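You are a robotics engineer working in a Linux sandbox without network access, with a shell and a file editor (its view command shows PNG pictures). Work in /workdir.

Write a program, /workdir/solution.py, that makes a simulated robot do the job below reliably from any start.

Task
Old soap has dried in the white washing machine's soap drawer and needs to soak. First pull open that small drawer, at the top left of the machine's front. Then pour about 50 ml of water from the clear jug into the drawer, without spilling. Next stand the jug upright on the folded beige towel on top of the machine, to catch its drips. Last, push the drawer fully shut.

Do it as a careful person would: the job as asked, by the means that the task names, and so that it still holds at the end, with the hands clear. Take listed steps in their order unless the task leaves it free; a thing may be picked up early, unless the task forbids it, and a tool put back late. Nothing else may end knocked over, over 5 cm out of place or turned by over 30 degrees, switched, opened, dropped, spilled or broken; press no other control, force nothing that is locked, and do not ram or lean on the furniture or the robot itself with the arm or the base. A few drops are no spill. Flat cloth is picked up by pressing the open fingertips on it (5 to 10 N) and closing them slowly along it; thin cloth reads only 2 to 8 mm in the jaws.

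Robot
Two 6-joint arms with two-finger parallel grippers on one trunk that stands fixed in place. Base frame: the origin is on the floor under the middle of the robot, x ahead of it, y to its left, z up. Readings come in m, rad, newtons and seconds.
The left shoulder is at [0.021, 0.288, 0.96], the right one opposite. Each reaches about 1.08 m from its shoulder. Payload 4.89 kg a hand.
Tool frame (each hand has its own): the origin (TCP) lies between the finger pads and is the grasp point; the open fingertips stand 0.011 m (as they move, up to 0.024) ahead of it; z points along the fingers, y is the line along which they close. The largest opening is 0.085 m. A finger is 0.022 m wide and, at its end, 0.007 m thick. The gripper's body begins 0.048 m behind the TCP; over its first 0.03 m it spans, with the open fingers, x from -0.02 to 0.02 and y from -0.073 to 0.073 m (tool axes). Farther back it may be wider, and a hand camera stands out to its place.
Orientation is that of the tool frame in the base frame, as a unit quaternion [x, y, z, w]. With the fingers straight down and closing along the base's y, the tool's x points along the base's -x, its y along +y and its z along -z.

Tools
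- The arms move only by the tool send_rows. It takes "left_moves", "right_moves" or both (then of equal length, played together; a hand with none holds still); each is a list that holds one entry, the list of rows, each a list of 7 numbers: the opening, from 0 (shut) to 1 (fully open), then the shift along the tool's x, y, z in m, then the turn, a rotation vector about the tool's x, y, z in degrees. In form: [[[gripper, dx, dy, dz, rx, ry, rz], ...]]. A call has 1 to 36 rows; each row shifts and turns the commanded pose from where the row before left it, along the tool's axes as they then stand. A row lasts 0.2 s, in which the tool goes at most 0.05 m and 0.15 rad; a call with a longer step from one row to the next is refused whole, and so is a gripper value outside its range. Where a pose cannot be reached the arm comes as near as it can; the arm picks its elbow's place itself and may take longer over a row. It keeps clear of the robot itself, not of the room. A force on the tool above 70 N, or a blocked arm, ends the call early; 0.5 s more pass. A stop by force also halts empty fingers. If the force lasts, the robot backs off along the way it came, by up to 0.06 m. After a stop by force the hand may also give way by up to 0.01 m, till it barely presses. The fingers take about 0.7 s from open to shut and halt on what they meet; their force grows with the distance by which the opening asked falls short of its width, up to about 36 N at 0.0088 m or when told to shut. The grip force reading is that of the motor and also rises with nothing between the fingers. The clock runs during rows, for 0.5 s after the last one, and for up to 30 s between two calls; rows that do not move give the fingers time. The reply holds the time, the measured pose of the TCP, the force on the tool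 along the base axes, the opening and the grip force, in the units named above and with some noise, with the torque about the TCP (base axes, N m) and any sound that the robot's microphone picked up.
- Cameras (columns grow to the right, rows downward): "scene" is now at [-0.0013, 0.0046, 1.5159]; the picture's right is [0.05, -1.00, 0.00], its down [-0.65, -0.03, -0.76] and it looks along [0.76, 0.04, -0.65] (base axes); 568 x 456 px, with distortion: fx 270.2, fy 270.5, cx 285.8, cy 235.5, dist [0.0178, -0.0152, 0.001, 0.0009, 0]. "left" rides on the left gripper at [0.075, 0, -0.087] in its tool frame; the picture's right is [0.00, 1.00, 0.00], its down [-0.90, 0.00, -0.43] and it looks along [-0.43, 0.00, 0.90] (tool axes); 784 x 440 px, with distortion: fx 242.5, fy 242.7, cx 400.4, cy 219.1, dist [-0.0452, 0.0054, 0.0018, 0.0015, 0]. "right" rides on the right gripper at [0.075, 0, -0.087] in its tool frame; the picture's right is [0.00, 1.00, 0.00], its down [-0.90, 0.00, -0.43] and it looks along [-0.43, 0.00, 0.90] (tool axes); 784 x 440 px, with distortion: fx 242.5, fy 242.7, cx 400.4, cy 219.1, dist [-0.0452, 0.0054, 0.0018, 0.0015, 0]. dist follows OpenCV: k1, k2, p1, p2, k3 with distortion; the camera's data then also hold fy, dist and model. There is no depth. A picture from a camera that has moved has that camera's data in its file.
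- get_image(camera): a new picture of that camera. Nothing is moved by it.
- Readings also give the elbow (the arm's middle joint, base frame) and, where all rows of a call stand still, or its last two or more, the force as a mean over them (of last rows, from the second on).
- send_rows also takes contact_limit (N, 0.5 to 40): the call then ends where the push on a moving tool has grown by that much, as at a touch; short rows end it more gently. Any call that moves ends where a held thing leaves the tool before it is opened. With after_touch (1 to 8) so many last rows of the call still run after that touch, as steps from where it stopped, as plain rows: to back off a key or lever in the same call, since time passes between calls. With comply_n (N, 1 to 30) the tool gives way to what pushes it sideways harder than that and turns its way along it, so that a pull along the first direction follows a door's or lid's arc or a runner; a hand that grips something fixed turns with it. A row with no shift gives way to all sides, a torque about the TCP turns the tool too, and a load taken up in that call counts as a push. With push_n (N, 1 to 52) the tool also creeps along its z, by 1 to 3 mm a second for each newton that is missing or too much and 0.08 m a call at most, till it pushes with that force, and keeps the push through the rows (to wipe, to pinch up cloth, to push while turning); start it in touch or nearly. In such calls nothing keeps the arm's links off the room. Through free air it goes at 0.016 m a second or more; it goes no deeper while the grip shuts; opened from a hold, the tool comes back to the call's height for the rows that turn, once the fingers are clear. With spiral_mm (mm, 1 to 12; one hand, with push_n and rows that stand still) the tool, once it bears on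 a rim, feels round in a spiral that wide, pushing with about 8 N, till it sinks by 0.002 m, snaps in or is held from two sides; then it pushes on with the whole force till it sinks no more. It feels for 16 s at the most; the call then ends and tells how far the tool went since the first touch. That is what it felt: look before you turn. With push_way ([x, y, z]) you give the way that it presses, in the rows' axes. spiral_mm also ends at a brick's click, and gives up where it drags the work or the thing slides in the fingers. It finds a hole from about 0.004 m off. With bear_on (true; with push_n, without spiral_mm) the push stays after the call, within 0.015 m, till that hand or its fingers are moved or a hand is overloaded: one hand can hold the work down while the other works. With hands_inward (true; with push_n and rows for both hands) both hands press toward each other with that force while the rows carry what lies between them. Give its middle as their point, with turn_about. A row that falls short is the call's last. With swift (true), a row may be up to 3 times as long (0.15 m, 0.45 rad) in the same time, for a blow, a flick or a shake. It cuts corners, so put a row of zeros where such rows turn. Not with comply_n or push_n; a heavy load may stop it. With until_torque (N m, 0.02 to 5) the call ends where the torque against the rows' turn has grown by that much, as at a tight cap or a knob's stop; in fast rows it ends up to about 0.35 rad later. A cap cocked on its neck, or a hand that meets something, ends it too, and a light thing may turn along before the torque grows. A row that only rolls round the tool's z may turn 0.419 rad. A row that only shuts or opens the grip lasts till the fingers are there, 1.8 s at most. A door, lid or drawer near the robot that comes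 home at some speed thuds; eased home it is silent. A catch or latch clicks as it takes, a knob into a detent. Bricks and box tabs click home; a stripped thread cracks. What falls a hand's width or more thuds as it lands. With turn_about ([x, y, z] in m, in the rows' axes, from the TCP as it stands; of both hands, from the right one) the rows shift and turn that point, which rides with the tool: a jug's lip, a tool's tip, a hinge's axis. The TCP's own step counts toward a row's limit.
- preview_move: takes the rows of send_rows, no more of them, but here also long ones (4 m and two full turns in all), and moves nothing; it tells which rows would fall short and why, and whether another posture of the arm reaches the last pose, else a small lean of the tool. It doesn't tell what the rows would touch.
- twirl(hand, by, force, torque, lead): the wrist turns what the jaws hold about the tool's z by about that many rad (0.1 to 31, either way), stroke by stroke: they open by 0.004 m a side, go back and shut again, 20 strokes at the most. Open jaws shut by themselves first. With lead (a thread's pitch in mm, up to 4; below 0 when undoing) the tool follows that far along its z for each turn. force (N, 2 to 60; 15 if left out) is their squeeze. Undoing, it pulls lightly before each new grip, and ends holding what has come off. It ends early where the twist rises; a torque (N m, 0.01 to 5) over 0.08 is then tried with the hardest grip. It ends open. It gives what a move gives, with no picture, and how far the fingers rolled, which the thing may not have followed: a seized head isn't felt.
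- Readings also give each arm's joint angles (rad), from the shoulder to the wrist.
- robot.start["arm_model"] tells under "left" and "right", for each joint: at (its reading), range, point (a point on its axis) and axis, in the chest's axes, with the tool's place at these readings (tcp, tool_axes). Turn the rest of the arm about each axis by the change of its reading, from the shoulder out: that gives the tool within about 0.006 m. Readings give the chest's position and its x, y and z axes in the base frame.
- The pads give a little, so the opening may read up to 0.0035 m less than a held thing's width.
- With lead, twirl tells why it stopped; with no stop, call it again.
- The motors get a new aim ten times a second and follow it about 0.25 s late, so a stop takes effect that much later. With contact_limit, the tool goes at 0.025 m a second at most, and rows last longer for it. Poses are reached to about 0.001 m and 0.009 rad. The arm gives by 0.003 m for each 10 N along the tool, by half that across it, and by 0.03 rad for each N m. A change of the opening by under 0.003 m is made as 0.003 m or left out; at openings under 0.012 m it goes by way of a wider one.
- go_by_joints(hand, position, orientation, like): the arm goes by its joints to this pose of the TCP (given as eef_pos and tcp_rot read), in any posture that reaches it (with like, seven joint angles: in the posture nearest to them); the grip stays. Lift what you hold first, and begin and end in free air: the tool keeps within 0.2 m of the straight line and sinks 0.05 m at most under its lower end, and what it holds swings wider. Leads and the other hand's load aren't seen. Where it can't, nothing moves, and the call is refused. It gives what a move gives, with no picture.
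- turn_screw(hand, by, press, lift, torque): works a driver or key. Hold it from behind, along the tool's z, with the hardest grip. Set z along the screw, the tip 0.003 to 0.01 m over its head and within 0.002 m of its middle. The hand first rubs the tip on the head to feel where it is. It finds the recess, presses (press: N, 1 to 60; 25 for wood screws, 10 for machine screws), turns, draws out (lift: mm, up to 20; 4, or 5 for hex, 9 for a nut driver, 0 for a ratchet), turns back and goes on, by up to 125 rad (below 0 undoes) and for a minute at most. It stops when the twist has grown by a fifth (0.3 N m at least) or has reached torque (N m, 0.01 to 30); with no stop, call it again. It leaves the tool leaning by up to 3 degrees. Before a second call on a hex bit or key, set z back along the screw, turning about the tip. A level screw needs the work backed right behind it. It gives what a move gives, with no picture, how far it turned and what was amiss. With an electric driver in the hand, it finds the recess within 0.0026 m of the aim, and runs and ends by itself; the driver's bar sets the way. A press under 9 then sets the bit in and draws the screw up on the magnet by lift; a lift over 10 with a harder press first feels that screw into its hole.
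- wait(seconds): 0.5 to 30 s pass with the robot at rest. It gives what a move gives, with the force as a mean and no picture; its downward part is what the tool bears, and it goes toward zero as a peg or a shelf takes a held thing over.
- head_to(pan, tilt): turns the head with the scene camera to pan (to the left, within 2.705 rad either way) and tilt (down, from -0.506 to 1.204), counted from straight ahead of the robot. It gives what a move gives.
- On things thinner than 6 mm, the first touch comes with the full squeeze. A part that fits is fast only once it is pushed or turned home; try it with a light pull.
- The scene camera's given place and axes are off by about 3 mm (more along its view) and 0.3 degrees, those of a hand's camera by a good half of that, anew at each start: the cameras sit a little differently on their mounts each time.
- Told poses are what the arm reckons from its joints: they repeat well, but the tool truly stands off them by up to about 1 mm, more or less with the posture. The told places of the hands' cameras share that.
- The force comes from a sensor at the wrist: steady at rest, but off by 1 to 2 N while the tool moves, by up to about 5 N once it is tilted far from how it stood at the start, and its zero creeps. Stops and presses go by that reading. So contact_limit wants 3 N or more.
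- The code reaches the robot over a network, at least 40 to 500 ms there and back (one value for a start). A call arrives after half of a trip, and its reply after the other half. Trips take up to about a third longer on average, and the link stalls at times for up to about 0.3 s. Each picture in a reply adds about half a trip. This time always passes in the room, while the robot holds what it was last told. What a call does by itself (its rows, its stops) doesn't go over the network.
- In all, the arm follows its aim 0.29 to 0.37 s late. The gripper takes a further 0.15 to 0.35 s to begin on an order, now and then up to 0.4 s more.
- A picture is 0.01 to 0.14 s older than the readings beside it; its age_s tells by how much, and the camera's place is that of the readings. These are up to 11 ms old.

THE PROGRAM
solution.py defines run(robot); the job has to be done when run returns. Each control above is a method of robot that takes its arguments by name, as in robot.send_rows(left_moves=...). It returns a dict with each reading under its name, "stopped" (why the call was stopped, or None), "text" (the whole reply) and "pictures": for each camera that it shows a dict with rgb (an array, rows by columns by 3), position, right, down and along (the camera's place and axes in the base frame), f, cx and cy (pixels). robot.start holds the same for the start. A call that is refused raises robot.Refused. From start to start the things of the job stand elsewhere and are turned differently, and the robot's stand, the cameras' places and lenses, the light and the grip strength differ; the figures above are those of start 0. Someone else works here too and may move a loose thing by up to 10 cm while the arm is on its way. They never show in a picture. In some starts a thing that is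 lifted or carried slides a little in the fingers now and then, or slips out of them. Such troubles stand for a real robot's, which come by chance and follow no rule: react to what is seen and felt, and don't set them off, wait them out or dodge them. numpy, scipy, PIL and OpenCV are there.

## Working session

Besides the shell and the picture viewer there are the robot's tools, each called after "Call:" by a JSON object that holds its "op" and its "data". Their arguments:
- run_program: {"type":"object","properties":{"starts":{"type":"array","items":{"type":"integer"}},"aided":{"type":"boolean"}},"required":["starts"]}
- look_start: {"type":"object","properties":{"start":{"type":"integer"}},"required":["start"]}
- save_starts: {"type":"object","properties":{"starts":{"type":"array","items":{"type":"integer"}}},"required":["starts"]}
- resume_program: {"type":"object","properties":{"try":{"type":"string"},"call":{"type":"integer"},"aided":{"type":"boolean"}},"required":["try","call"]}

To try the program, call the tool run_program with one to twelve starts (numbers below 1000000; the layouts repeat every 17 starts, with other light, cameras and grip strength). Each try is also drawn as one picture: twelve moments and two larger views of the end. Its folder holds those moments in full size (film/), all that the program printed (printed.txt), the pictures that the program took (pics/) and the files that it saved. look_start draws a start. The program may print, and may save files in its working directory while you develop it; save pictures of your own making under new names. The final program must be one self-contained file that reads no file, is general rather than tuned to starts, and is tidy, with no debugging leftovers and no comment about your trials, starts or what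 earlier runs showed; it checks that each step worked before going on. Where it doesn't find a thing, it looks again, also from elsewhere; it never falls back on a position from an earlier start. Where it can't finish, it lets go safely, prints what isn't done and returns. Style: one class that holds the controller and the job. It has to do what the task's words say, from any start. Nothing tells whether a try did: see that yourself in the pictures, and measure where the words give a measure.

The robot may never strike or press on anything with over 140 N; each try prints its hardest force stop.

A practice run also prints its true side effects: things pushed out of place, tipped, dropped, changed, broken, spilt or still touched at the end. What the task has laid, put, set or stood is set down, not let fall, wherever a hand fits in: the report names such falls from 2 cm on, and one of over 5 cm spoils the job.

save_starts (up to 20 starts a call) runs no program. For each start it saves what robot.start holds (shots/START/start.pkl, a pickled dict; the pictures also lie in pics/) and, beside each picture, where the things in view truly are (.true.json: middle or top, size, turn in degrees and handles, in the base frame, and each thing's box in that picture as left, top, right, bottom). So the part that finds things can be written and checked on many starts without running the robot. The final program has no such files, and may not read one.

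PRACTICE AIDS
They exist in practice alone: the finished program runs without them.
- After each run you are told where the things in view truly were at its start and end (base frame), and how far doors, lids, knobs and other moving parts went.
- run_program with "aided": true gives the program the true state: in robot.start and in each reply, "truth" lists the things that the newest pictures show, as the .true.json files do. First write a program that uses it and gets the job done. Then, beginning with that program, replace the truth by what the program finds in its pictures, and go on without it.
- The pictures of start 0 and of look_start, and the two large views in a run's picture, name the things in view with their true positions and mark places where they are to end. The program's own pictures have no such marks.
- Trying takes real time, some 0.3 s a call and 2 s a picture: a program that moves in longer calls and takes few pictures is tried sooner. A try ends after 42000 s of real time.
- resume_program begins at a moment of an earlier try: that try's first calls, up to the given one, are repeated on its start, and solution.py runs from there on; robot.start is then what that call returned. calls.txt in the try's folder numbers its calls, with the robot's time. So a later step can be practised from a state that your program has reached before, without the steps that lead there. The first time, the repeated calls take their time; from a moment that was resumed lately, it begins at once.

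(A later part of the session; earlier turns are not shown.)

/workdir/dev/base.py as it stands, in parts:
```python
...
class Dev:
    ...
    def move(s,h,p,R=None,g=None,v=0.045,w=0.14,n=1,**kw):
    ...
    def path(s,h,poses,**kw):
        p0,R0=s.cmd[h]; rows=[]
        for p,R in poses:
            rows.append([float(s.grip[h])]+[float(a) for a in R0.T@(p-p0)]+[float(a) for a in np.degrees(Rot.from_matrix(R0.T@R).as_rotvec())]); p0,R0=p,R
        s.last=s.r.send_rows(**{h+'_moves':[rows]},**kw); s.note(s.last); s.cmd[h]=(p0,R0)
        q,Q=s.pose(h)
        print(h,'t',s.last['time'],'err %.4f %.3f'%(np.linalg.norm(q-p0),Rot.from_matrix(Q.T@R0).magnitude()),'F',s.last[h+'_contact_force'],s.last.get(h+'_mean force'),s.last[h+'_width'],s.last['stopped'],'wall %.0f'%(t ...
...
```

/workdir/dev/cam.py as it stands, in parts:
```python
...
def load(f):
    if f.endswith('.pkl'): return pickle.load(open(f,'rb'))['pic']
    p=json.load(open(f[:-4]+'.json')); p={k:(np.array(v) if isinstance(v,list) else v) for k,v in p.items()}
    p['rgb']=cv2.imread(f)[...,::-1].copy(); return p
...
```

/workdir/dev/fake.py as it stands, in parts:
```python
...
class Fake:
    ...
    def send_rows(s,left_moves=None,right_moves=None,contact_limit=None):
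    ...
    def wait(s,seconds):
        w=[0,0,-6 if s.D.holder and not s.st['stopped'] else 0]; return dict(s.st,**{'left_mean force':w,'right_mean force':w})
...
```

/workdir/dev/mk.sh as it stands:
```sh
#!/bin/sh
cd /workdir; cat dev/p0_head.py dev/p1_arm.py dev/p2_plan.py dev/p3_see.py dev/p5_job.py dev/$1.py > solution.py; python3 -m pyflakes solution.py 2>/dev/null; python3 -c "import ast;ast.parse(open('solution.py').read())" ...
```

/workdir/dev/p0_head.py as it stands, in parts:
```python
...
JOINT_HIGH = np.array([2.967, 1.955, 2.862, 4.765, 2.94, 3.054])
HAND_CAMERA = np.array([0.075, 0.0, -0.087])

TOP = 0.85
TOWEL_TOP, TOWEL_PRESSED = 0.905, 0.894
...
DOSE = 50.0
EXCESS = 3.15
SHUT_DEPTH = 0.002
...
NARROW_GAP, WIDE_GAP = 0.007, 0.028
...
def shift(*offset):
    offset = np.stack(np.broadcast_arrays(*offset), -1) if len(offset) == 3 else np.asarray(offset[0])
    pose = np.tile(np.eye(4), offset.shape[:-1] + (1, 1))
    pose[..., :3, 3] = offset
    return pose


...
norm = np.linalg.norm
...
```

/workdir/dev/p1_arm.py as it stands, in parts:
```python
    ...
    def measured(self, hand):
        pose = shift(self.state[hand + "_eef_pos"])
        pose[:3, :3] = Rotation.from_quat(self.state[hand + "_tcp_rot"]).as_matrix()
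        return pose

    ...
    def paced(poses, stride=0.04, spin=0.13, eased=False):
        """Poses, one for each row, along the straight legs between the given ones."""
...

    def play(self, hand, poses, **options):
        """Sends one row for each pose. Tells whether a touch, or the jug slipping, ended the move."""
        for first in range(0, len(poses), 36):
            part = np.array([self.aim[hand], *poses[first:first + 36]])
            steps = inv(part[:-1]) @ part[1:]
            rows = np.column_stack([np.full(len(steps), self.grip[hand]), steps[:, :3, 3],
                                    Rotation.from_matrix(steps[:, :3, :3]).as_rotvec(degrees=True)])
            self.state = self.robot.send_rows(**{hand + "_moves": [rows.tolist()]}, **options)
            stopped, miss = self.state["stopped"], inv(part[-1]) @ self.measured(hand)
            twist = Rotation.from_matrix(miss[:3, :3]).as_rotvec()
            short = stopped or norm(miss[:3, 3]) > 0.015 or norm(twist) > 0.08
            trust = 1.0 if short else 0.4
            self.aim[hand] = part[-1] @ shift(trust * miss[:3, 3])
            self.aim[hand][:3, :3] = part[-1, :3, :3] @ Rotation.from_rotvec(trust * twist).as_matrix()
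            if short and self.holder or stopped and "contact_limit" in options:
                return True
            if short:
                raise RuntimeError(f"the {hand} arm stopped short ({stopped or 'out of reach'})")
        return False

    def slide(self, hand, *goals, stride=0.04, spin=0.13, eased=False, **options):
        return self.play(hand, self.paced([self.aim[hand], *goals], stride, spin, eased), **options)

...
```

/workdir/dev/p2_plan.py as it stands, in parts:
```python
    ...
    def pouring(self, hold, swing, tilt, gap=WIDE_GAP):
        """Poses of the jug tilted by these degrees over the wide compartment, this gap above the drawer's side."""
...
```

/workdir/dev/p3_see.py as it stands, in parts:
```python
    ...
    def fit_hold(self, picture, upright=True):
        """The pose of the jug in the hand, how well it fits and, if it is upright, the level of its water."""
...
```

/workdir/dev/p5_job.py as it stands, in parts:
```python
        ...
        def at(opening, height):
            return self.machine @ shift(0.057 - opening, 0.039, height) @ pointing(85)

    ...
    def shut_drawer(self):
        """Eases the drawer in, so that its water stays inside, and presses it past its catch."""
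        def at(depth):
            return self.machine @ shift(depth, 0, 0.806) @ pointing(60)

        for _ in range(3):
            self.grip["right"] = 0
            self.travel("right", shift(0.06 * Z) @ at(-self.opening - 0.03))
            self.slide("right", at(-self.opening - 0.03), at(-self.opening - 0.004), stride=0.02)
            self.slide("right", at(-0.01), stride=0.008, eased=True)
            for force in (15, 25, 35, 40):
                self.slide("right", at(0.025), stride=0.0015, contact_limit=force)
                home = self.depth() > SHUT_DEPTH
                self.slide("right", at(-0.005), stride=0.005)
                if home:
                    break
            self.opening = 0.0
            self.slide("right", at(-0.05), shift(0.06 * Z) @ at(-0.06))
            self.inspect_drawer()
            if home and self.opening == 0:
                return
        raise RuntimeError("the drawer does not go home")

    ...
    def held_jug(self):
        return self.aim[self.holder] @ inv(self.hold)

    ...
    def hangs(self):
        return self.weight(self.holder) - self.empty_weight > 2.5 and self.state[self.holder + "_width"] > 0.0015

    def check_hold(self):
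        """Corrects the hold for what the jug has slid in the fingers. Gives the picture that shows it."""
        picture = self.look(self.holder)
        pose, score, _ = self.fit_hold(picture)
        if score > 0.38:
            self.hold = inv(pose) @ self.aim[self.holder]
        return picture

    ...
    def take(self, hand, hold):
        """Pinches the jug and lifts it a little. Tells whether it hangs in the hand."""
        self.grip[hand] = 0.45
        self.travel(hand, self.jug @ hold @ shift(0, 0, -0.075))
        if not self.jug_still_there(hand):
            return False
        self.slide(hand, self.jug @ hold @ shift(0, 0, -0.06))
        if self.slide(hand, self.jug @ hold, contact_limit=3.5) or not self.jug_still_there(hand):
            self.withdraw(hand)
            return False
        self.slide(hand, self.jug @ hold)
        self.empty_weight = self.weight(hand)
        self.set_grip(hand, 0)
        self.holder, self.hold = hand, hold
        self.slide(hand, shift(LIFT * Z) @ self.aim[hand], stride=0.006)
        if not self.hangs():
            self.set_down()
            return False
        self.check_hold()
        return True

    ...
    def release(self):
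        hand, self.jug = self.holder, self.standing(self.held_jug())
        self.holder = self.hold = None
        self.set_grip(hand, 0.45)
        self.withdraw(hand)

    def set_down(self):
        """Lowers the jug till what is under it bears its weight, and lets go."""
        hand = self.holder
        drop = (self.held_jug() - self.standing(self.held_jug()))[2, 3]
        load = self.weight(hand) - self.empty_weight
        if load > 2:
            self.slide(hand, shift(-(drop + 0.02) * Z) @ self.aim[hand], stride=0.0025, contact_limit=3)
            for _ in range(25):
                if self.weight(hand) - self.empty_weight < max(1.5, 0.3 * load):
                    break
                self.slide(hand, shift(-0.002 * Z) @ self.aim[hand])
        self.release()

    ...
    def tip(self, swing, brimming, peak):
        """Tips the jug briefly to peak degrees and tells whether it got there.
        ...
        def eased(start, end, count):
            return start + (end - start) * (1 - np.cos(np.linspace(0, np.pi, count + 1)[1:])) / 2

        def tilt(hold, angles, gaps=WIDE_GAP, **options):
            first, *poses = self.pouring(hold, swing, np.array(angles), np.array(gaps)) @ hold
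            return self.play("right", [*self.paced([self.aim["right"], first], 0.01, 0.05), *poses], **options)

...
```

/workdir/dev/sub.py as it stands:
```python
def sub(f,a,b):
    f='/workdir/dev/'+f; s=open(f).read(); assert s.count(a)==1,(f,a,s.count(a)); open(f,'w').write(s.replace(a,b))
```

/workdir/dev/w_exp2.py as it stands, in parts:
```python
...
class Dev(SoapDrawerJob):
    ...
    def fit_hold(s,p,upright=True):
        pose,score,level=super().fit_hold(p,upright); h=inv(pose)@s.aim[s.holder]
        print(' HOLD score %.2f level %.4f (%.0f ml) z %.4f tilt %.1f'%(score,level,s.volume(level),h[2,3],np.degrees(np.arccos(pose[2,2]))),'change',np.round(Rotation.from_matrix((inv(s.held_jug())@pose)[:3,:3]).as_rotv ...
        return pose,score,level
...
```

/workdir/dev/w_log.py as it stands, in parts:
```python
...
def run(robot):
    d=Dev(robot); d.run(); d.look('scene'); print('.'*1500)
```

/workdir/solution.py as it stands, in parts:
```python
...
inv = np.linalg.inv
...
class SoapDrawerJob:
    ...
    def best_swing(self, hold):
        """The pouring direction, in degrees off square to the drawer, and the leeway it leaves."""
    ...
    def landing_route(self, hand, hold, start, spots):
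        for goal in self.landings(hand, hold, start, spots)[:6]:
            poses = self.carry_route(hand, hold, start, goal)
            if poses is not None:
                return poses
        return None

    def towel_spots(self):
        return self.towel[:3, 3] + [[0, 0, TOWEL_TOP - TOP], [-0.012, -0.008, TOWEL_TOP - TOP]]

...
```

```bash
cd /workdir/runs; for n in 34 35 36 37 38 39 40 41 42 43 44 45; do echo == $n; grep -E "^ HOLD|^> tip|^< gauge|Poured" 019_start$n/printed.txt | grep -B2 -A3 "^> tip" | grep -v "^--" | sed 's/true tilt None//; s/HOLD score//' | cut -c1-130; grep Poured 019_start$n/printed.txt; done
```

```text
== 34
  0.58 level 0.0856 (569 ml) z 0.1345 tilt 0.7 change [ 0. -0. -0.] foot [-0.0653 -0.0066  0.8695] 
< gauge 568.519644803346
> tip 10 56.4 61.9
  0.63 level 0.0821 (543 ml) z 0.1346 tilt 47.9 change [-0.2  0.5  0. ] foot [-0.0838  0.211   0.8077] 
  0.58 level 0.0780 (514 ml) z 0.1347 tilt 0.5 change [0.1 0.3 0. ] foot [-0.067  -0.0056  0.8694] 
  0.58 level 0.0780 (514 ml) z 0.1347 tilt 0.4 change [-0.  0.  0.] foot [-0.067  -0.0056  0.8694] 
Poured about 55 ml.
== 35
  0.60 level 0.0849 (564 ml) z 0.1380 tilt 1.2 change [ 0. -0.  0.] foot [-0.0564 -0.0043  0.8683] 
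< gauge 564.1962470262473
> tip 0 56.6 62.1
  0.65 level 0.0851 (566 ml) z 0.1382 tilt 44.0 change [-4.2  1.9 -0. ] foot [-0.0505  0.2054  0.804 ] 
  0.58 level 0.0783 (516 ml) z 0.1383 tilt 0.7 change [-3.6  1.6 -0. ] foot [-0.0585 -0.0047  0.8694] 
  0.59 level 0.0783 (516 ml) z 0.1383 tilt 0.7 change [-0.  0.  0.] foot [-0.0585 -0.0047  0.8694] 
Poured about 48 ml.
== 36
  0.54 level 0.0825 (547 ml) z 0.1306 tilt 0.4 change [-0.  0.  0.] foot [-0.0665 -0.0075  0.8706] 
< gauge 546.4211740663858
> tip 10 57.5 62.9
  0.65 level 0.0816 (540 ml) z 0.1307 tilt 49.1 change [0.2 0.1 0. ] foot [-0.0835  0.2124  0.8072] 
  0.56 level 0.0736 (482 ml) z 0.1318 tilt 0.9 change [-0.5  0.5  0. ] foot [-0.0624 -0.0071  0.8685] 
  0.56 level 0.0737 (483 ml) z 0.1319 tilt 0.9 change [-0. -0. -0.] foot [-0.0625 -0.0071  0.8684] 
Poured about 64 ml.
== 37
  0.62 level 0.0669 (434 ml) z 0.1372 tilt 2.3 change [ 0. -0. -0.] foot [-0.0531 -0.003   0.8664] 
< gauge 433.15174627375274
> tip 0 62.5 67.8
  0.64 level 0.0642 (414 ml) z 0.1362 tilt 50.5 change [-3.9  1.2 -0. ] foot [-0.0506  0.2126  0.8091] 
  0.58 level 0.0606 (389 ml) z 0.1370 tilt 0.7 change [-3.5  0.7 -0. ] foot [-0.0561 -0.0054  0.8685] 
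  0.59 level 0.0605 (388 ml) z 0.1372 tilt 0.7 change [-0.  0.  0.] foot [-0.0561 -0.0055  0.8684] 
Poured about 44 ml.
== 38
  0.54 level 0.0667 (432 ml) z 0.1356 tilt 0.7 change [ 0. -0.  0.] foot [-0.0577 -0.0084  0.8696] 
< gauge 432.197369574925
> tip 0 62.5 67.8
  0.59 level 0.0639 (413 ml) z 0.1354 tilt 51.5 change [ 2.2  2.7 -0.1] foot [-0.0489  0.2151  0.8096] 
  0.54 level 0.0604 (387 ml) z 0.1354 tilt 4.4 change [-2.2  2.6  0. ] foot [-0.0576  0.0028  0.8664] 
  0.55 level 0.0604 (387 ml) z 0.1354 tilt 4.4 change [-0. -0.  0.] foot [-0.0576  0.0028  0.8664] 
Poured about 45 ml.
== 39
  0.53 level 0.0748 (490 ml) z 0.1328 tilt 0.4 change [-0.1  0.1  0. ] foot [-0.0564 -0.0064  0.8691] 
< gauge 490.7362467653612
> tip 0 60.0 65.3
  0.62 level 0.0690 (448 ml) z 0.1325 tilt 48.1 change [ 3.5  1.4 -0. ] foot [-0.0526  0.2101  0.8047] 
  0.53 level 0.0689 (448 ml) z 0.1331 tilt 0.2 change [ 3.5  1.2 -0. ] foot [-0.0583 -0.0061  0.8695] 
  0.53 level 0.0689 (448 ml) z 0.1333 tilt 0.2 change [ 0.1 -0.   0. ] foot [-0.0585 -0.0063  0.8694] 
Poured about 42 ml.
== 40
  0.56 level 0.0786 (518 ml) z 0.1374 tilt 0.4 change [-0. -0. -0.] foot [-0.0567 -0.0077  0.8694] 
< gauge 517.6527440952709
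> tip 0 58.8 64.1
  0.57 level 0.0696 (453 ml) z 0.1389 tilt 50.5 change [-2.   4.2 -0. ] foot [-0.0451  0.2171  0.8069] 
  0.55 level 0.0721 (471 ml) z 0.1400 tilt 0.2 change [-2.1  4.3 -0. ] foot [-0.056  -0.006   0.8687] 
  0.57 level 0.0722 (471 ml) z 0.1400 tilt 0.2 change [ 0. -0.  0.] foot [-0.056  -0.0061  0.8688] 
Poured about 46 ml.
== 41
  0.60 level 0.0723 (472 ml) z 0.1344 tilt 0.7 change [-0.  0.  0.] foot [-0.0641 -0.0074  0.8698] 
< gauge 471.81299029267825
> tip 10 60.8 66.1
  0.60 level 0.0670 (434 ml) z 0.1343 tilt 51.6 change [1.1 0.3 0. ] foot [-0.0838  0.2148  0.8086] 
  0.59 level 0.0650 (420 ml) z 0.1350 tilt 1.1 change [ 0.   0.4 -0. ] foot [-0.0668 -0.0053  0.8686] 
  0.58 level 0.0649 (419 ml) z 0.1351 tilt 1.1 change [-0.  0.  0.] foot [-0.0668 -0.0053  0.8686] 
Poured about 52 ml.
== 42
  0.53 level 0.0851 (565 ml) z 0.1379 tilt 0.4 change [-0. -0.  0.] foot [-0.0562 -0.0086  0.8692] 
< gauge 565.3105174671257
> tip 0 56.6 62.1
  0.64 level 0.0740 (485 ml) z 0.1365 tilt 48.4 change [0.  0.1 0. ] foot [-0.0575  0.2138  0.8098] 
  0.60 level 0.0783 (516 ml) z 0.1377 tilt 0.6 change [-0.  -0.4  0. ] foot [-0.0558 -0.0052  0.8683] 
  0.57 level 0.0785 (517 ml) z 0.1376 tilt 0.8 change [ 0.1 -0.1  0. ] foot [-0.0557 -0.0048  0.8683] 
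Poured about 48 ml.
== 43
  0.60 level 0.0645 (416 ml) z 0.1369 tilt 0.3 change [ 0. -0.  0.] foot [-0.074  -0.0106  0.8701] 
< gauge 416.2899630804628
> tip 20 63.2 68.5
  0.61 level 0.0543 (344 ml) z 0.1370 tilt 54.6 change [0.5 0.1 0. ] foot [-0.1113  0.2102  0.8121] 
  0.55 level 0.0576 (368 ml) z 0.1373 tilt 1.3 change [-0.6  0.7  0. ] foot [-0.0737 -0.0063  0.8687] 
  0.55 level 0.0576 (367 ml) z 0.1373 tilt 1.3 change [-0.  0.  0.] foot [-0.0737 -0.0063  0.8687] 
Poured about 49 ml.
== 44
  0.62 level 0.0751 (492 ml) z 0.1373 tilt 0.7 change [-0.1 -0.  -0. ] foot [-0.0677 -0.004   0.8696] 
< gauge 492.07721673695096
> tip 10 59.9 65.2
  0.60 level 0.0713 (465 ml) z 0.1367 tilt 49.3 change [ 2.3  1.5 -0. ] foot [-0.0788  0.2108  0.8055] 
  0.56 level 0.0682 (443 ml) z 0.1366 tilt 0.9 change [ 1.6  1.9 -0. ] foot [-0.0661 -0.0044  0.8693] 
  0.57 level 0.0684 (444 ml) z 0.1364 tilt 1.0 change [-0.2 -0.   0. ] foot [-0.0663 -0.0039  0.8694] 
Poured about 48 ml.
== 45
  0.52 level 0.0701 (457 ml) z 0.1369 tilt 0.7 change [-0. -0. -0.] foot [-0.0767 -0.0115  0.8677] 
< gauge 457.6942060115747
> tip 20 61.4 66.7
  0.57 level 0.0666 (432 ml) z 0.1397 tilt 52.7 change [ 1.  -0.7  0. ] foot [-0.1131  0.2105  0.8077] 
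  0.50 level 0.0663 (429 ml) z 0.1453 tilt 1.0 change [ 0.1 -0.9 -0. ] foot [-0.0761 -0.0066  0.8632] 
  0.48 level 0.0662 (429 ml) z 0.1455 tilt 1.0 change [ 0.1  0.  -0. ] foot [-0.0758 -0.0065  0.863 ] 
  0.54 level 0.0664 (430 ml) z 0.1445 tilt 0.5 change [-0.4  0.1  0. ] foot [-0.0472 -0.0071  0.8707] 
  0.50 level 0.0657 (425 ml) z 0.1447 tilt 0.6 change [0.5 0.1 0. ] foot [-0.0756 -0.0109  0.8704] 
> tip 20 62.6 67.2
  0.60 level 0.0651 (420 ml) z 0.1452 tilt 54.2 change [0.4 0.1 0. ] foot [-0.1111  0.2114  0.8121] 
  0.49 level 0.0630 (406 ml) z 0.1450 tilt 0.7 change [-0.2  0.1  0. ] foot [-0.0759 -0.0074  0.8699] 
  0.50 level 0.0630 (406 ml) z 0.1449 tilt 0.8 change [-0.1 -0.   0. ] foot [-0.076  -0.0071  0.8699] 
Poured about 53 ml.
```

```bash
cd /workdir; cat dev/off.py | head -30; cat > dev/g7.py <<'EOF'
import sys,glob,pickle,re
exec(open('/workdir/solution.py').read().split('import pickle, time, sys')[0])
np.set_printoptions(precision=2,suppress=True)
for d in sorted(glob.glob('/workdir/runs/'+sys.argv[1])):
    fs=sorted(glob.glob(d+'/shot_*_tip_right.pkl'))
    if not fs: continue
    g=[float(x) for x in re.findall(r'< gauge ([\d.]+)',open(d+'/printed.txt').read())]
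    if len(g)<2: continue
    n=int(fs[0].split('shot_')[1][:2]); out=[]
    for k in (n-1,n,n+1):
        s=pickle.load(open(glob.glob(d+'/shot_%02d_*'%k)[0],'rb')); st=s['state']
        M=np.eye(4); M[:3,:3]=Rotation.from_quat(st['right_tcp_rot']).as_matrix()
        p=s['pic']; C=np.transpose([p['right'],p['down'],p['along']]); C0=np.transpose([[0,1,0],[-0.9,0,-0.43],[-0.43,0,0.9]])
        r=Rotation.from_matrix((M@inv(s['aim']['right']))[:3,:3]).as_rotvec(degrees=True)
        out.append(s['machine'][:3,:3].T@r)
        if k==n: mom=st['right_moment']; gf=st['right_grasp_force']; h=s['hold']
    print(d[-7:],'dose %.0f full %.0f'%(g[0]-g[1],g[0]),*out,mom,gf,'ang %.0f lean %.0f'%(np.degrees(np.arctan2(h[1,3],h[0,3])),np.degrees(np.arccos(-h[2,2]))))
EOF
OMP_NUM_THREADS=1 python3 dev/g7.py '019*'; OMP_NUM_THREADS=1 python3 dev/g7.py '014*'
```

```text
from data import *
import time
G={}
def build(*parts):
    src=''.join(open('/workdir/dev/%s.py'%n).read() for n in ('p0_head','p1_arm','p2_plan','p3_see')+parts)
    exec(compile(src,'all','exec'),G); C=G['SoapDrawerJob']; s=C.__new__(C); s.random=np.random.default_rng(0); s.machine=s.jug=s.towel=s.bottle=None; s.opening=0; return s
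def use(s,d):
    s.state=d['state']; s.aim=d['aim']; s.grip=d['grip']; s.hold=d['hold']; s.holder=d['holder']
    return dict(d['pic'],camera='scene' if d['pic']['rgb'].shape[1]<600 else 'right')
def shot(r,n): return pickle.load(open(glob.glob('/workdir/runs/%s/shot_%02d_*.pkl'%(r.replace('_','_start'),n))[0],'rb'))
def restore(s,d):
    p=use(s,d)
    for k in ('machine','jug','towel','bottle','opening'): setattr(s,k,d[k])
    return d['pic'] if 'camera' in d['pic'] else p
start34 dose 55 full 569 [-0.   -0.27  0.17] [-0.15  0.06  0.03] [0.11 0.14 0.07] [-0.12, -0.29, -0.42] 42.0 ang 55 lean 13
start35 dose 48 full 564 [ 0.04 -0.07 -0.04] [-0.17  0.01 -0.13] [ 0.04  0.12 -0.02] [-0.27, -0.11, -0.15] 25.0 ang 58 lean 12
start36 dose 64 full 546 [-0.17  0.02  0.01] [-0.12 -0.   -0.05] [ 0.06 -0.04  0.  ] [-0.17, -0.04, -0.02] 32.0 ang -65 lean 13
start37 dose 44 full 433 [-0.16  0.09  0.04] [-0.05 -0.11 -0.01] [0.08 0.01 0.12] [-0.28, 0.26, 0.16] 24.7 ang 56 lean 12
start38 dose 45 full 432 [ 0.02 -0.01  0.24] [-0.25 -0.02  0.06] [-0.02  0.    0.03] [-0.02, -0.45, -0.38] 19.4 ang -76 lean 12
start39 dose 42 full 491 [-0.08 -0.09 -0.08] [-0.13 -0.07  0.02] [-0.05 -0.   -0.06] [-0.09, -0.08, -0.12] 26.7 ang -74 lean 11
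start40 dose 46 full 518 [-0.22 -0.01 -0.08] [-0.18  0.04 -0.08] [ 0.13 -0.1   0.2 ] [-0.41, 0.12, 0.02] 20.0 ang -60 lean 14
start41 dose 52 full 472 [ 0.04 -0.19  0.06] [-0.13 -0.03 -0.14] [ 0.12  0.15 -0.18] [-0.44, -0.09, -0.01] 43.2 ang -72 lean 13
start42 dose 48 full 565 [ 0.05 -0.08  0.37] [-0.08 -0.04  0.07] [0.21 0.08 0.07] [-0.31, -0.03, -0.1] 28.4 ang 40 lean 14
start43 dose 49 full 416 [-0.05  0.06  0.31] [-0.13 -0.22  0.03] [0.18 0.09 0.17] [-0.56, 0.02, -0.15] 20.0 ang -72 lean 23
start44 dose 48 full 492 [-0.05 -0.07 -0.13] [-0.04  0.   -0.03] [ 0.21  0.14 -0.07] [-0.3, -0.28, -0.32] 25.9 ang -76 lean 21
start45 dose 29 full 458 [0.04 0.01 0.2 ] [-0.14  0.02 -0.03] [0.11 0.07 0.07] [-0.37, -0.06, -0.14] 22.2 ang -66 lean 24
```

```bash
cd /workdir/dev; cat > /tmp/e.py <<'EOF'
import sys; sys.path.insert(0,'/workdir/dev')
from sub import sub
sub('p0_head.py','EXCESS = 3.15','EXCESS = 3.1')
sub('p0_head.py','''HAND_CAMERA = np.array([0.075, 0.0, -0.087])
''','''HAND_CAMERA = np.array([0.075, 0.0, -0.087])
ROW_SECONDS, CALL_SECONDS, GUARDED_SPEED = 0.2, 3.9, 0.025
''')
s=open('p1_arm.py').read()
a=s.index('    def play(self'); b=s.index('    def slide(self')
s=s[:a]+'''    def send(self, hand, poses, **options):
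        """Sends one row for each pose in a single call. Gives why it ended short of the last, or None."""
        steps = inv([self.aim[hand], *poses[:-1]]) @ poses
        rows = np.column_stack([np.full(len(steps), self.grip[hand]), steps[:, :3, 3],
                                Rotation.from_matrix(steps[:, :3, :3]).as_rotvec(degrees=True)])
        excuse = "out of reach"
        try:
            self.state = self.robot.send_rows(**{hand + "_moves": [rows.tolist()]}, **options)
        except self.robot.Refused as refusal:
            self.state, excuse = self.robot.wait(seconds=0.5), str(refusal)
        miss = inv(poses[-1]) @ self.measured(hand)
        twist = Rotation.from_matrix(miss[:3, :3]).as_rotvec()
        short = self.state["stopped"] or (excuse if norm(miss[:3, 3]) > 0.015 or norm(twist) > 0.08 else None)
        trust = 1.0 if short else 0.4
        self.aim[hand] = poses[-1] @ shift(trust * miss[:3, 3])
        self.aim[hand][:3, :3] = poses[-1, :3, :3] @ Rotation.from_rotvec(trust * twist).as_matrix()
        return short

    def play(self, hand, poses, **options):
        """Goes through the poses in calls of a few seconds. Tells whether a touch or a slip ended the move."""
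        guarded = "contact_limit" in options
        strides = norm(np.diff(np.array([self.aim[hand], *poses])[:, :3, 3], axis=0), axis=1)
        times = np.cumsum(np.maximum(ROW_SECONDS, guarded * strides / GUARDED_SPEED))
        breaks = np.linspace(0, times[-1], int(times[-1] / CALL_SECONDS) + 2)[1:-1]
        for part in np.split(np.array(poses), np.searchsorted(times, breaks)):
            short = self.send(hand, part, **options)
            if short and (self.holder or guarded and self.state["stopped"]):
                return True
            if short:
                raise RuntimeError(f"the {hand} arm stopped short ({short})")
        return False

'''+s[b:]
open('p1_arm.py','w').write(s)
sub('p5_job.py','at(0.025), stride=0.0015,','at(0.022), stride=0.0018,')
sub('p5_job.py','shift(-(drop + 0.02) * Z)','shift(-(drop + 0.014) * Z)')
sub('p5_job.py','''    def check_hold(self):''','''    def check_hold(self, upright=True):''')
sub('p5_job.py','''        pose, score, _ = self.fit_hold(picture)
''','''        pose, score, _ = self.fit_hold(picture, upright)
''')
s=open('p5_job.py').read()
a=s.index('        def tilt(hold'); b=s.index('        if not self.hangs():\n            self.release()\n            raise')
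s=s[:a]+'''        def tilt(angles, gaps=WIDE_GAP, **options):
            first, *poses = self.pouring(self.hold, swing, np.array(angles), np.array(gaps)) @ self.hold
            return self.play("right", [*self.paced([self.aim["right"], first], 0.01, 0.05), *poses], **options)

        pause = brimming - 8
        stopped = tilt(eased(0, pause, 22), contact_limit=10)
        if not stopped:
            self.check_hold(upright=False)
            stopped = self.slide("right", self.pouring(self.hold, swing, pause, NARROW_GAP) @ self.hold,
                                 stride=0.008, spin=0.03, eased=True, contact_limit=6)
        if not stopped:
            stopped = tilt([*eased(pause, peak, 7), *[peak] * 5, *eased(peak + 20, peak - 20, 14)[7:]],
                           np.interp(range(19), [12, 16], [NARROW_GAP, WIDE_GAP]))
        tilt(eased(np.degrees(np.arccos(self.held_jug()[2, 2])), 0, 17))
'''+s[b:]
open('p5_job.py','w').write(s)
EOF
python3 /tmp/e.py; ./mk.sh w_log; grep -n "def tip" -A32 p5_job.py; python3 - <<'EOF'
import pickle,glob
s=pickle.load(open(sorted(glob.glob('/workdir/runs/019_start35/shot_*gauge*'))[0],'rb'))['state']; print(s['stopped'], s['text'])
EOF
awk '/> hover_over/{f=1} f' ../runs/019_start42/printed.txt | grep -v '^\.\.\.' | cut -c1-200 | head -50
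```

```text
 1190  6754 61035 solution.py
321:    def tip(self, swing, brimming, peak):
322-        """Tips the jug briefly to peak degrees and tells whether it got there.
323-
324-        Just short of brimming it looks how the jug sags in the fingers, then lowers the lip so that nothing splashes.
325-        """
326-        def eased(start, end, count):
327-            return start + (end - start) * (1 - np.cos(np.linspace(0, np.pi, count + 1)[1:])) / 2
328-
329-        def tilt(angles, gaps=WIDE_GAP, **options):
330-            first, *poses = self.pouring(self.hold, swing, np.array(angles), np.array(gaps)) @ self.hold
331-            return self.play("right", [*self.paced([self.aim["right"], first], 0.01, 0.05), *poses], **options)
332-
333-        pause = brimming - 8
334-        stopped = tilt(eased(0, pause, 22), contact_limit=10)
335-        if not stopped:
336-            self.check_hold(upright=False)
337-            stopped = self.slide("right", self.pouring(self.hold, swing, pause, NARROW_GAP) @ self.hold,
338-                                 stride=0.008, spin=0.03, eased=True, contact_limit=6)
339-        if not stopped:
340-            stopped = tilt([*eased(pause, peak, 7), *[peak] * 5, *eased(peak + 20, peak - 20, 14)[7:]],
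341-                           np.interp(range(19), [12, 16], [NARROW_GAP, WIDE_GAP]))
342-        tilt(eased(np.degrees(np.arccos(self.held_jug()[2, 2])), 0, 17))
343-        if not self.hangs():
344-            self.release()
345-            raise RuntimeError("the jug slipped out of the fingers while it was tipped")
346-        return not stopped
347-
348-    def pour(self):
349-        self.bring_over_drawer()
350-        full = left = self.gauge()
351-        excess = EXCESS
352-        for _ in range(5):
353-            peak = self.brimming_tilt(full - DOSE) + excess
None time: 81.4
left_eef_pos: [0.3599, 0.5501, 1.2797]
left_tcp_rot: [0.0, 1.0, 0.0, 0.0]
left_contact_force: [0.1, -0.7, 0.0]
left_mean force: [0.15, -0.59, -0.2]
left_moment: [0.11, 0.01, 0.01]
left_width: 0.0851
left_grasp_force: 0.0
left_joint angles: [-0.833, -0.377, 0.0, 1.508, 1.131, 1.569, -0.833]
left_elbow: [-0.0401, 0.299, 1.3549]
right_eef_pos: [0.5185, 0.1786, 1.0066]
right_tcp_rot: [-0.071, 0.992, -0.031, 0.103]
right_contact_force: [-0.8, -0.1, -7.1]
right_mean force: [-0.8, -0.33, -7.18]
right_moment: [0.38, -0.06, 0.0]
right_width: 0.0061
right_grasp_force: 26.2
right_joint angles: [0.798, 0.597, 0.0, 1.18, 1.89, 1.756, 0.642]
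right_elbow: [0.2221, -0.2441, 1.3121]
chest position: [0.0003, 0.0001, 0.9602]
chest axes: [[1.0, 0.0, -0.0001], [0.0, 1.0, 0.0], [0.0001, 0.0, 1.0]]
head pan, tilt: [-0.08, 0.75]
> hover_over_towel
  r t151.5 w6169 n30 [ 0.1108 -0.2126  1.0609] F [0.1, -0.2, -7.1] w 0.004 {'contact_limit': 3.5} stopped in row 26 (right hand): the force on the tool changed by as mu 
  weight 7.15 (6.77) grip 28.4
 shot 19 checkhold right
 HOLD score 0.65 level 0.0780 (514 ml) z 0.1387 tilt 2.2 change [-1.4 -1.6  0. ] foot [ 0.1162 -0.2632  0.9221] true tilt None
 shot 20 carry scene
 TOWEL True (array([ 0.1471, -0.3246,  0.85  ]), None)
  r t159.2 w6549 n6 [ 0.1468 -0.2733  1.0615] F [-0.1, 0.4, -7.2] w 0.004 {'contact_limit': 3.5}  
  weight 7.04 (6.66) grip 28.3
 shot 21 checkhold right
 HOLD score 0.54 level 0.0779 (513 ml) z 0.1387 tilt 0.4 change [ 0.1 -0.2  0. ] foot [ 0.1469 -0.3235  0.9226] true tilt None
 shot 22 hoverovertowel scene
 TOWEL True (array([ 0.1471, -0.3231,  0.85  ]), None)
< hover_over_towel True
> set_down
  weight 7.05 (6.67) grip 27.5
  r t167.4 w6976 n20 [ 0.1468 -0.2722  1.0442] F [-0.6, 0.7, -5.5] w 0.004 {'contact_limit': 3} stopped in row 10 (right hand): the force on the tool changed by as mu 
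  weight 6.64 (6.26) grip 28.6
  r t170.2 w7099 n1 [ 0.1464 -0.2723  1.044 ] F [-1.4, 0.4, -2.5] w 0.004   
  weight 1.75 (1.37) grip 28.2
  r t174.9 w7351 n5 [ 0.1467 -0.2725  1.0441] F [-0.2, 0.1, -0.5] w 0.0381   
  r t176.8 w7485 n4 [ 0.1314 -0.2715  1.1157] F [0.0, 0.2, -0.7] w 0.0381   
> stands_on_towel
> find_jug
  r t179.5 w7672 n8 [ 0.1312 -0.3452  1.148 ] F [-0.7, 0.4, -0.3] w 0.0851   
 shot 23 lookat right
 JUG 0.74 [ 0.1483 -0.3259  0.8941] err 
  r t183.1 w7940 n8 [ 0.1216 -0.3267  1.1484] F [0.3, 0.4, -0.9] w 0.0851   
 shot 24 lookat right
 JUG 0.75 [ 0.1468 -0.3259  0.8947] err 
  l t185.6 w8071 n1 [-0.3453  0.3998  1.2796] F [-0.6, -0.4, -0.1] w 0.0851   
  r t189.6 w8243 n15 [-0.2423 -0.695   1.2799] F [-0.5, -0.3, 0.1] w 0.0851   
 shot 25 standsontowel scene
 TOWEL True (array([ 0.1513, -0.3233,  0.85  ]), None)
< stands_on_towel True
> shut_drawer
  r t196.6 w8575 n25 [-0.2121 -0.0004  0.8652] F [0.2, 0.6, -0.4] w 0.0   
  r t198.8 w8735 n5 [-0.1855 -0.0003  0.8049] F [0.0, 0.7, -0.2] w 0.0   
  r t206.7 w9304 n33 [-0.0113 -0.0008  0.8051] F [-1.3, 0.8, -0.2] w 0.0   
  r t210.7 w9521 n24 [ 0.0031 -0.0004  0.8059] F [-2.0, 0.7, -0.5] w 0.0 {'contact_limit': 15} stopped in row 15 (right hand): the force on the tool changed by as mu 
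  r t212.1 w9591 n2 [-0.0045 -0.0005  0.8056] F [0.2, 0.9, -0.4] w 0.0   
  r t213.8 w9653 n3 [-0.0607  0.      0.8657] F [0.1, 0.9, -0.8] w 0.0   
  r t215.8 w9722 n5 [-0.1152 -0.0306  1.0266] F [-0.2, 0.7, -0.8] w 0.0851   
 shot 26 viewdrawer right
 OPENING 0.000 None
> let_go
> put_aside
  l t217.8 w9781 n1 [-0.3451  0.3996  1.2797] F [0.1, 0.3, 0.5] w 0.0851   
  r t223.3 w9959 n22 [-0.2426 -0.6958  1.2787] F [0.1, 0.0, -0.7] w 0.0851   
 shot 27 run scene
```

```bash
cd /workdir/dev; cat > /tmp/e.py <<'EOF'
import sys; sys.path.insert(0,'/workdir/dev')
from sub import sub
s=open('p5_job.py').read()
a=s.index('        def tilt(angles'); b=s.index('        if not self.hangs():\n            self.release()\n            raise')
s=s[:a]+'''        def path(tilts, gaps=WIDE_GAP):
            first, *poses = self.pouring(self.hold, swing, np.array(tilts), gaps) @ self.hold
            return np.array([*self.paced([self.aim["right"], first], 0.01, 0.05), *poses])

        pause = brimming - 8
        stopped = self.play("right", path(eased(0, pause, 22)), contact_limit=10)
        if not stopped:
            self.check_hold(upright=False)
            stopped = self.slide("right", self.pouring(self.hold, swing, pause, NARROW_GAP) @ self.hold,
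                                 stride=0.008, spin=0.03, eased=True, contact_limit=6)
        if not stopped:
            tilts = [*eased(pause, peak, 7), *[peak] * 5, *eased(peak + 20, peak - 20, 14)[7:]]
            stopped = self.send("right", path(tilts, np.interp(range(len(tilts)), [12, 16], [NARROW_GAP, WIDE_GAP])))
        self.play("right", path(eased(np.degrees(np.arccos(min(self.held_jug()[2, 2], 1))), 0, 17)))
'''+s[b:]
open('p5_job.py','w').write(s)
sub('p5_job.py','at(-0.01), stride=0.008, eased=True)','at(-0.01), stride=0.005)')
EOF
python3 /tmp/e.py; ./mk.sh w_log; cat > t_tip.py <<'EOF'
import sys,glob,pickle
exec(open('/workdir/solution.py').read().split('import pickle, time, sys')[0])
np.set_printoptions(precision=3,suppress=True)
class Fake:
    Refused=ValueError
    def __init__(s,d): s.start=dict(d['state'],stopped=None); s.st=s.start; s.P=d['aim']['right']; s.log=[]
    def send_rows(s,right_moves,contact_limit=None):
        r=np.array(right_moves[0]); assert len(r)
        for x in r:
            S=shift(x[1:4]); S[:3,:3]=Rotation.from_rotvec(x[4:],degrees=True).as_matrix(); s.P=s.P@S
        st=norm(r[:,1:4],axis=1); s.log.append('%d:%.1fs %.3f %.2f'%(len(r),np.maximum(.2,st/.025*bool(contact_limit)).sum(),st.max(),np.radians(norm(r[:,4:],axis=1)).max()))
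        s.st=dict(s.st,right_eef_pos=s.P[:3,3],right_tcp_rot=Rotation.from_matrix(s.P[:3,:3]).as_quat()); return s.st
    def wait(s,seconds): return s.st
for f in sorted(glob.glob('/workdir/runs/019*')):
    d=pickle.load(open(sorted(glob.glob(f+'/shot_*gauge*'))[0],'rb')); r=Fake(d); j=SoapDrawerJob(r)
    for k in 'aim grip hold holder machine opening jug towel bottle empty_weight'.split(): setattr(j,k,d[k])
    j.check_hold=lambda **k:None
    ok=j.tip(j.best_swing(j.hold)[0],60,65.3); j.slide('right',*j.landing_route('right',j.hold,j.held_jug(),j.towel_spots()),stride=0.015,spin=0.09,contact_limit=3.5)
    print(f[-2:],ok,' | '.join(r.log))
EOF
OMP_NUM_THREADS=1 python3 t_tip.py
```

```text
 1190  6757 61054 solution.py
34 True 7:2.4s 0.012 0.05 | 5:2.6s 0.013 0.06 | 10:3.0s 0.012 0.06 | 5:1.2s 0.008 0.00 | 19:3.8s 0.011 0.08 | 17:3.4s 0.015 0.07 | 6:3.4s 0.015 0.00 | 6:3.6s 0.015 0.00 | 6:3.6s 0.015 0.00 | 6:3.6s 0.015 0.00 | 6:3.6s 0.015 0.00
35 True 7:2.3s 0.012 0.05 | 5:2.5s 0.013 0.06 | 10:3.1s 0.012 0.06 | 5:1.2s 0.008 0.00 | 19:3.8s 0.011 0.08 | 17:3.4s 0.015 0.07 | 6:3.4s 0.015 0.00 | 7:4.1s 0.015 0.00 | 6:3.5s 0.015 0.00 | 7:4.1s 0.015 0.00
36 True 7:2.4s 0.012 0.05 | 5:2.6s 0.014 0.06 | 10:3.0s 0.012 0.06 | 5:1.2s 0.008 0.00 | 19:3.8s 0.011 0.08 | 17:3.4s 0.015 0.07 | 6:3.4s 0.015 0.00 | 5:3.0s 0.015 0.00 | 6:3.6s 0.015 0.00 | 6:3.6s 0.015 0.00 | 6:3.6s 0.015 0.00 | 6:3.6s 0.015 0.00
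37 True 7:2.3s 0.012 0.05 | 5:2.5s 0.013 0.06 | 10:3.1s 0.012 0.06 | 5:1.2s 0.008 0.00 | 19:3.8s 0.011 0.08 | 17:3.4s 0.015 0.07 | 6:3.4s 0.015 0.00 | 5:3.0s 0.015 0.00 | 6:3.6s 0.015 0.00 | 6:3.6s 0.015 0.00 | 6:3.6s 0.015 0.00
38 True 7:2.4s 0.012 0.05 | 5:2.5s 0.013 0.06 | 10:3.0s 0.012 0.06 | 5:1.2s 0.008 0.00 | 19:3.8s 0.011 0.08 | 17:3.4s 0.015 0.07 | 6:3.4s 0.015 0.00 | 5:2.9s 0.015 0.00 | 6:3.5s 0.015 0.00 | 6:3.5s 0.015 0.00 | 6:3.5s 0.015 0.00
39 True 7:2.4s 0.012 0.05 | 5:2.6s 0.013 0.06 | 10:3.0s 0.012 0.06 | 5:1.2s 0.008 0.00 | 19:3.8s 0.011 0.08 | 17:3.4s 0.015 0.07 | 6:3.4s 0.015 0.00 | 5:3.0s 0.015 0.00 | 6:3.6s 0.015 0.00 | 6:3.6s 0.015 0.00 | 6:3.6s 0.015 0.00 | 6:3.6s 0.015 0.00
40 True 7:2.3s 0.012 0.05 | 5:2.5s 0.013 0.06 | 10:3.1s 0.012 0.06 | 5:1.2s 0.008 0.00 | 19:3.8s 0.011 0.08 | 17:3.4s 0.015 0.07 | 6:3.4s 0.015 0.00 | 6:3.6s 0.015 0.00 | 6:3.6s 0.015 0.00 | 6:3.6s 0.015 0.00 | 6:3.6s 0.015 0.00
41 True 7:2.4s 0.012 0.05 | 5:2.6s 0.013 0.06 | 10:3.1s 0.012 0.06 | 5:1.2s 0.008 0.00 | 19:3.8s 0.011 0.08 | 17:3.4s 0.015 0.07 | 6:3.4s 0.015 0.00 | 7:4.1s 0.015 0.00 | 6:3.5s 0.015 0.00 | 7:4.1s 0.015 0.00 | 7:4.1s 0.015 0.00
42 True 7:2.3s 0.012 0.05 | 5:2.5s 0.013 0.06 | 10:3.1s 0.012 0.06 | 5:1.2s 0.008 0.00 | 19:3.8s 0.011 0.08 | 17:3.4s 0.015 0.07 | 6:3.4s 0.015 0.00 | 5:3.0s 0.015 0.00 | 6:3.6s 0.015 0.00 | 6:3.6s 0.015 0.00 | 6:3.6s 0.015 0.00
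43 True 7:2.3s 0.012 0.05 | 5:2.6s 0.013 0.06 | 10:3.1s 0.012 0.06 | 5:1.2s 0.008 0.00 | 19:3.8s 0.011 0.08 | 17:3.4s 0.015 0.07 | 6:3.3s 0.015 0.00 | 5:2.9s 0.015 0.00 | 6:3.5s 0.015 0.00 | 6:3.5s 0.015 0.00 | 6:3.5s 0.015 0.00
44 True 7:2.3s 0.012 0.05 | 5:2.6s 0.013 0.06 | 10:3.1s 0.012 0.06 | 5:1.2s 0.008 0.00 | 19:3.8s 0.011 0.08 | 17:3.4s 0.015 0.07 | 6:3.3s 0.015 0.00 | 6:3.5s 0.015 0.00 | 7:4.1s 0.015 0.00 | 6:3.5s 0.015 0.00 | 7:4.1s 0.015 0.00
45 True 7:2.3s 0.012 0.05 | 5:2.6s 0.013 0.06 | 10:3.1s 0.012 0.06 | 5:1.2s 0.008 0.00 | 19:3.8s 0.011 0.08 | 17:3.4s 0.015 0.07 | 6:3.4s 0.015 0.00 | 6:3.6s 0.015 0.00 | 6:3.6s 0.015 0.00 | 6:3.6s 0.015 0.00 | 6:3.6s 0.015 0.00
```

View /workdir/runs/019_start45/film.png

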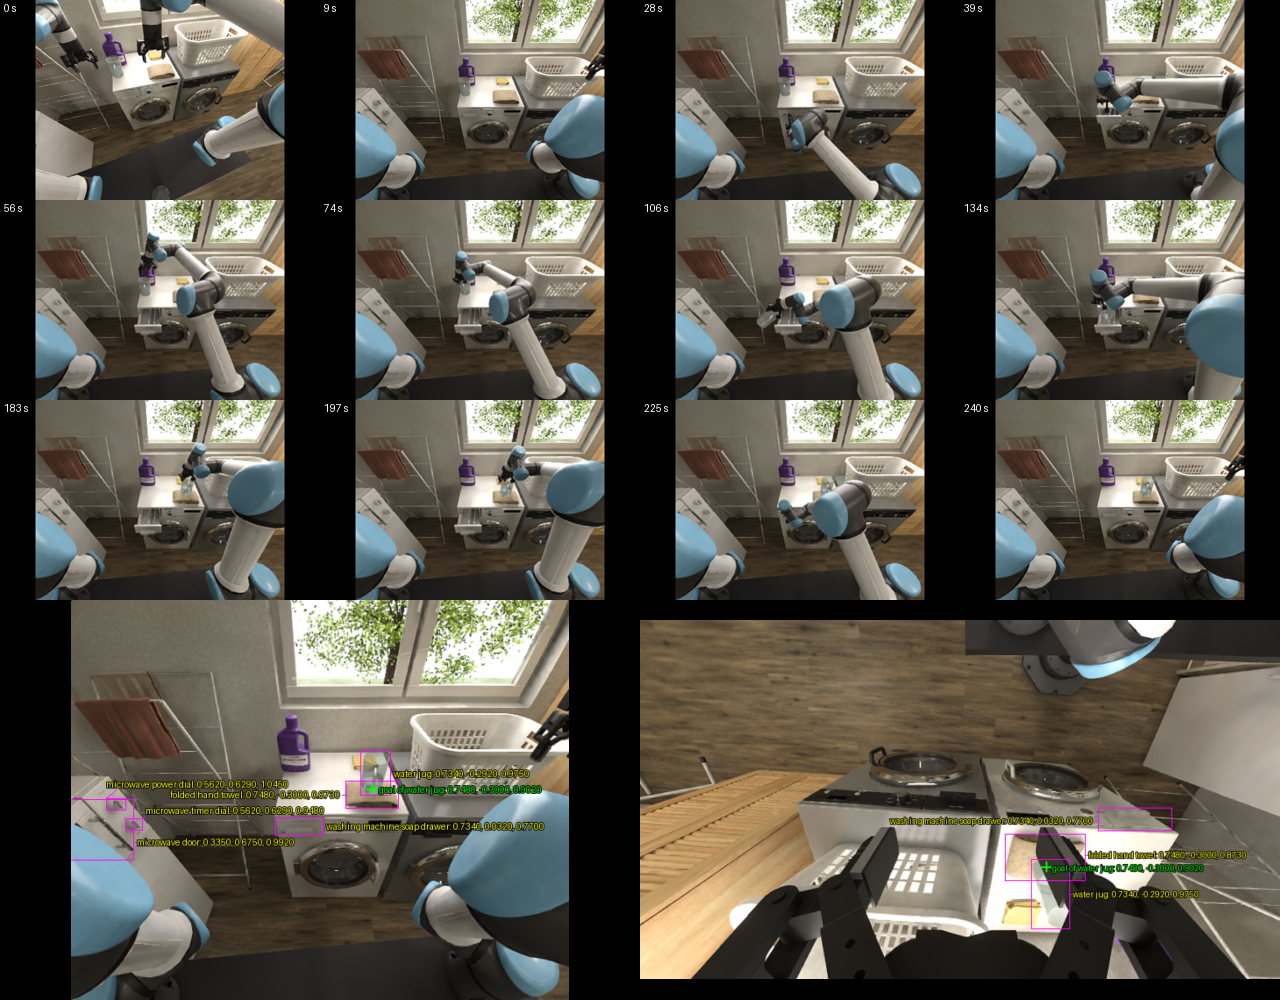

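```bash
cd /workdir/dev; sed -i "s/d.look('scene'); print('.'\*1500)/d.look('scene'); print(' '*1500+'.')/" w_log.py; ./mk.sh w_log
```

```text
 1190  6758 61058 solution.py
```

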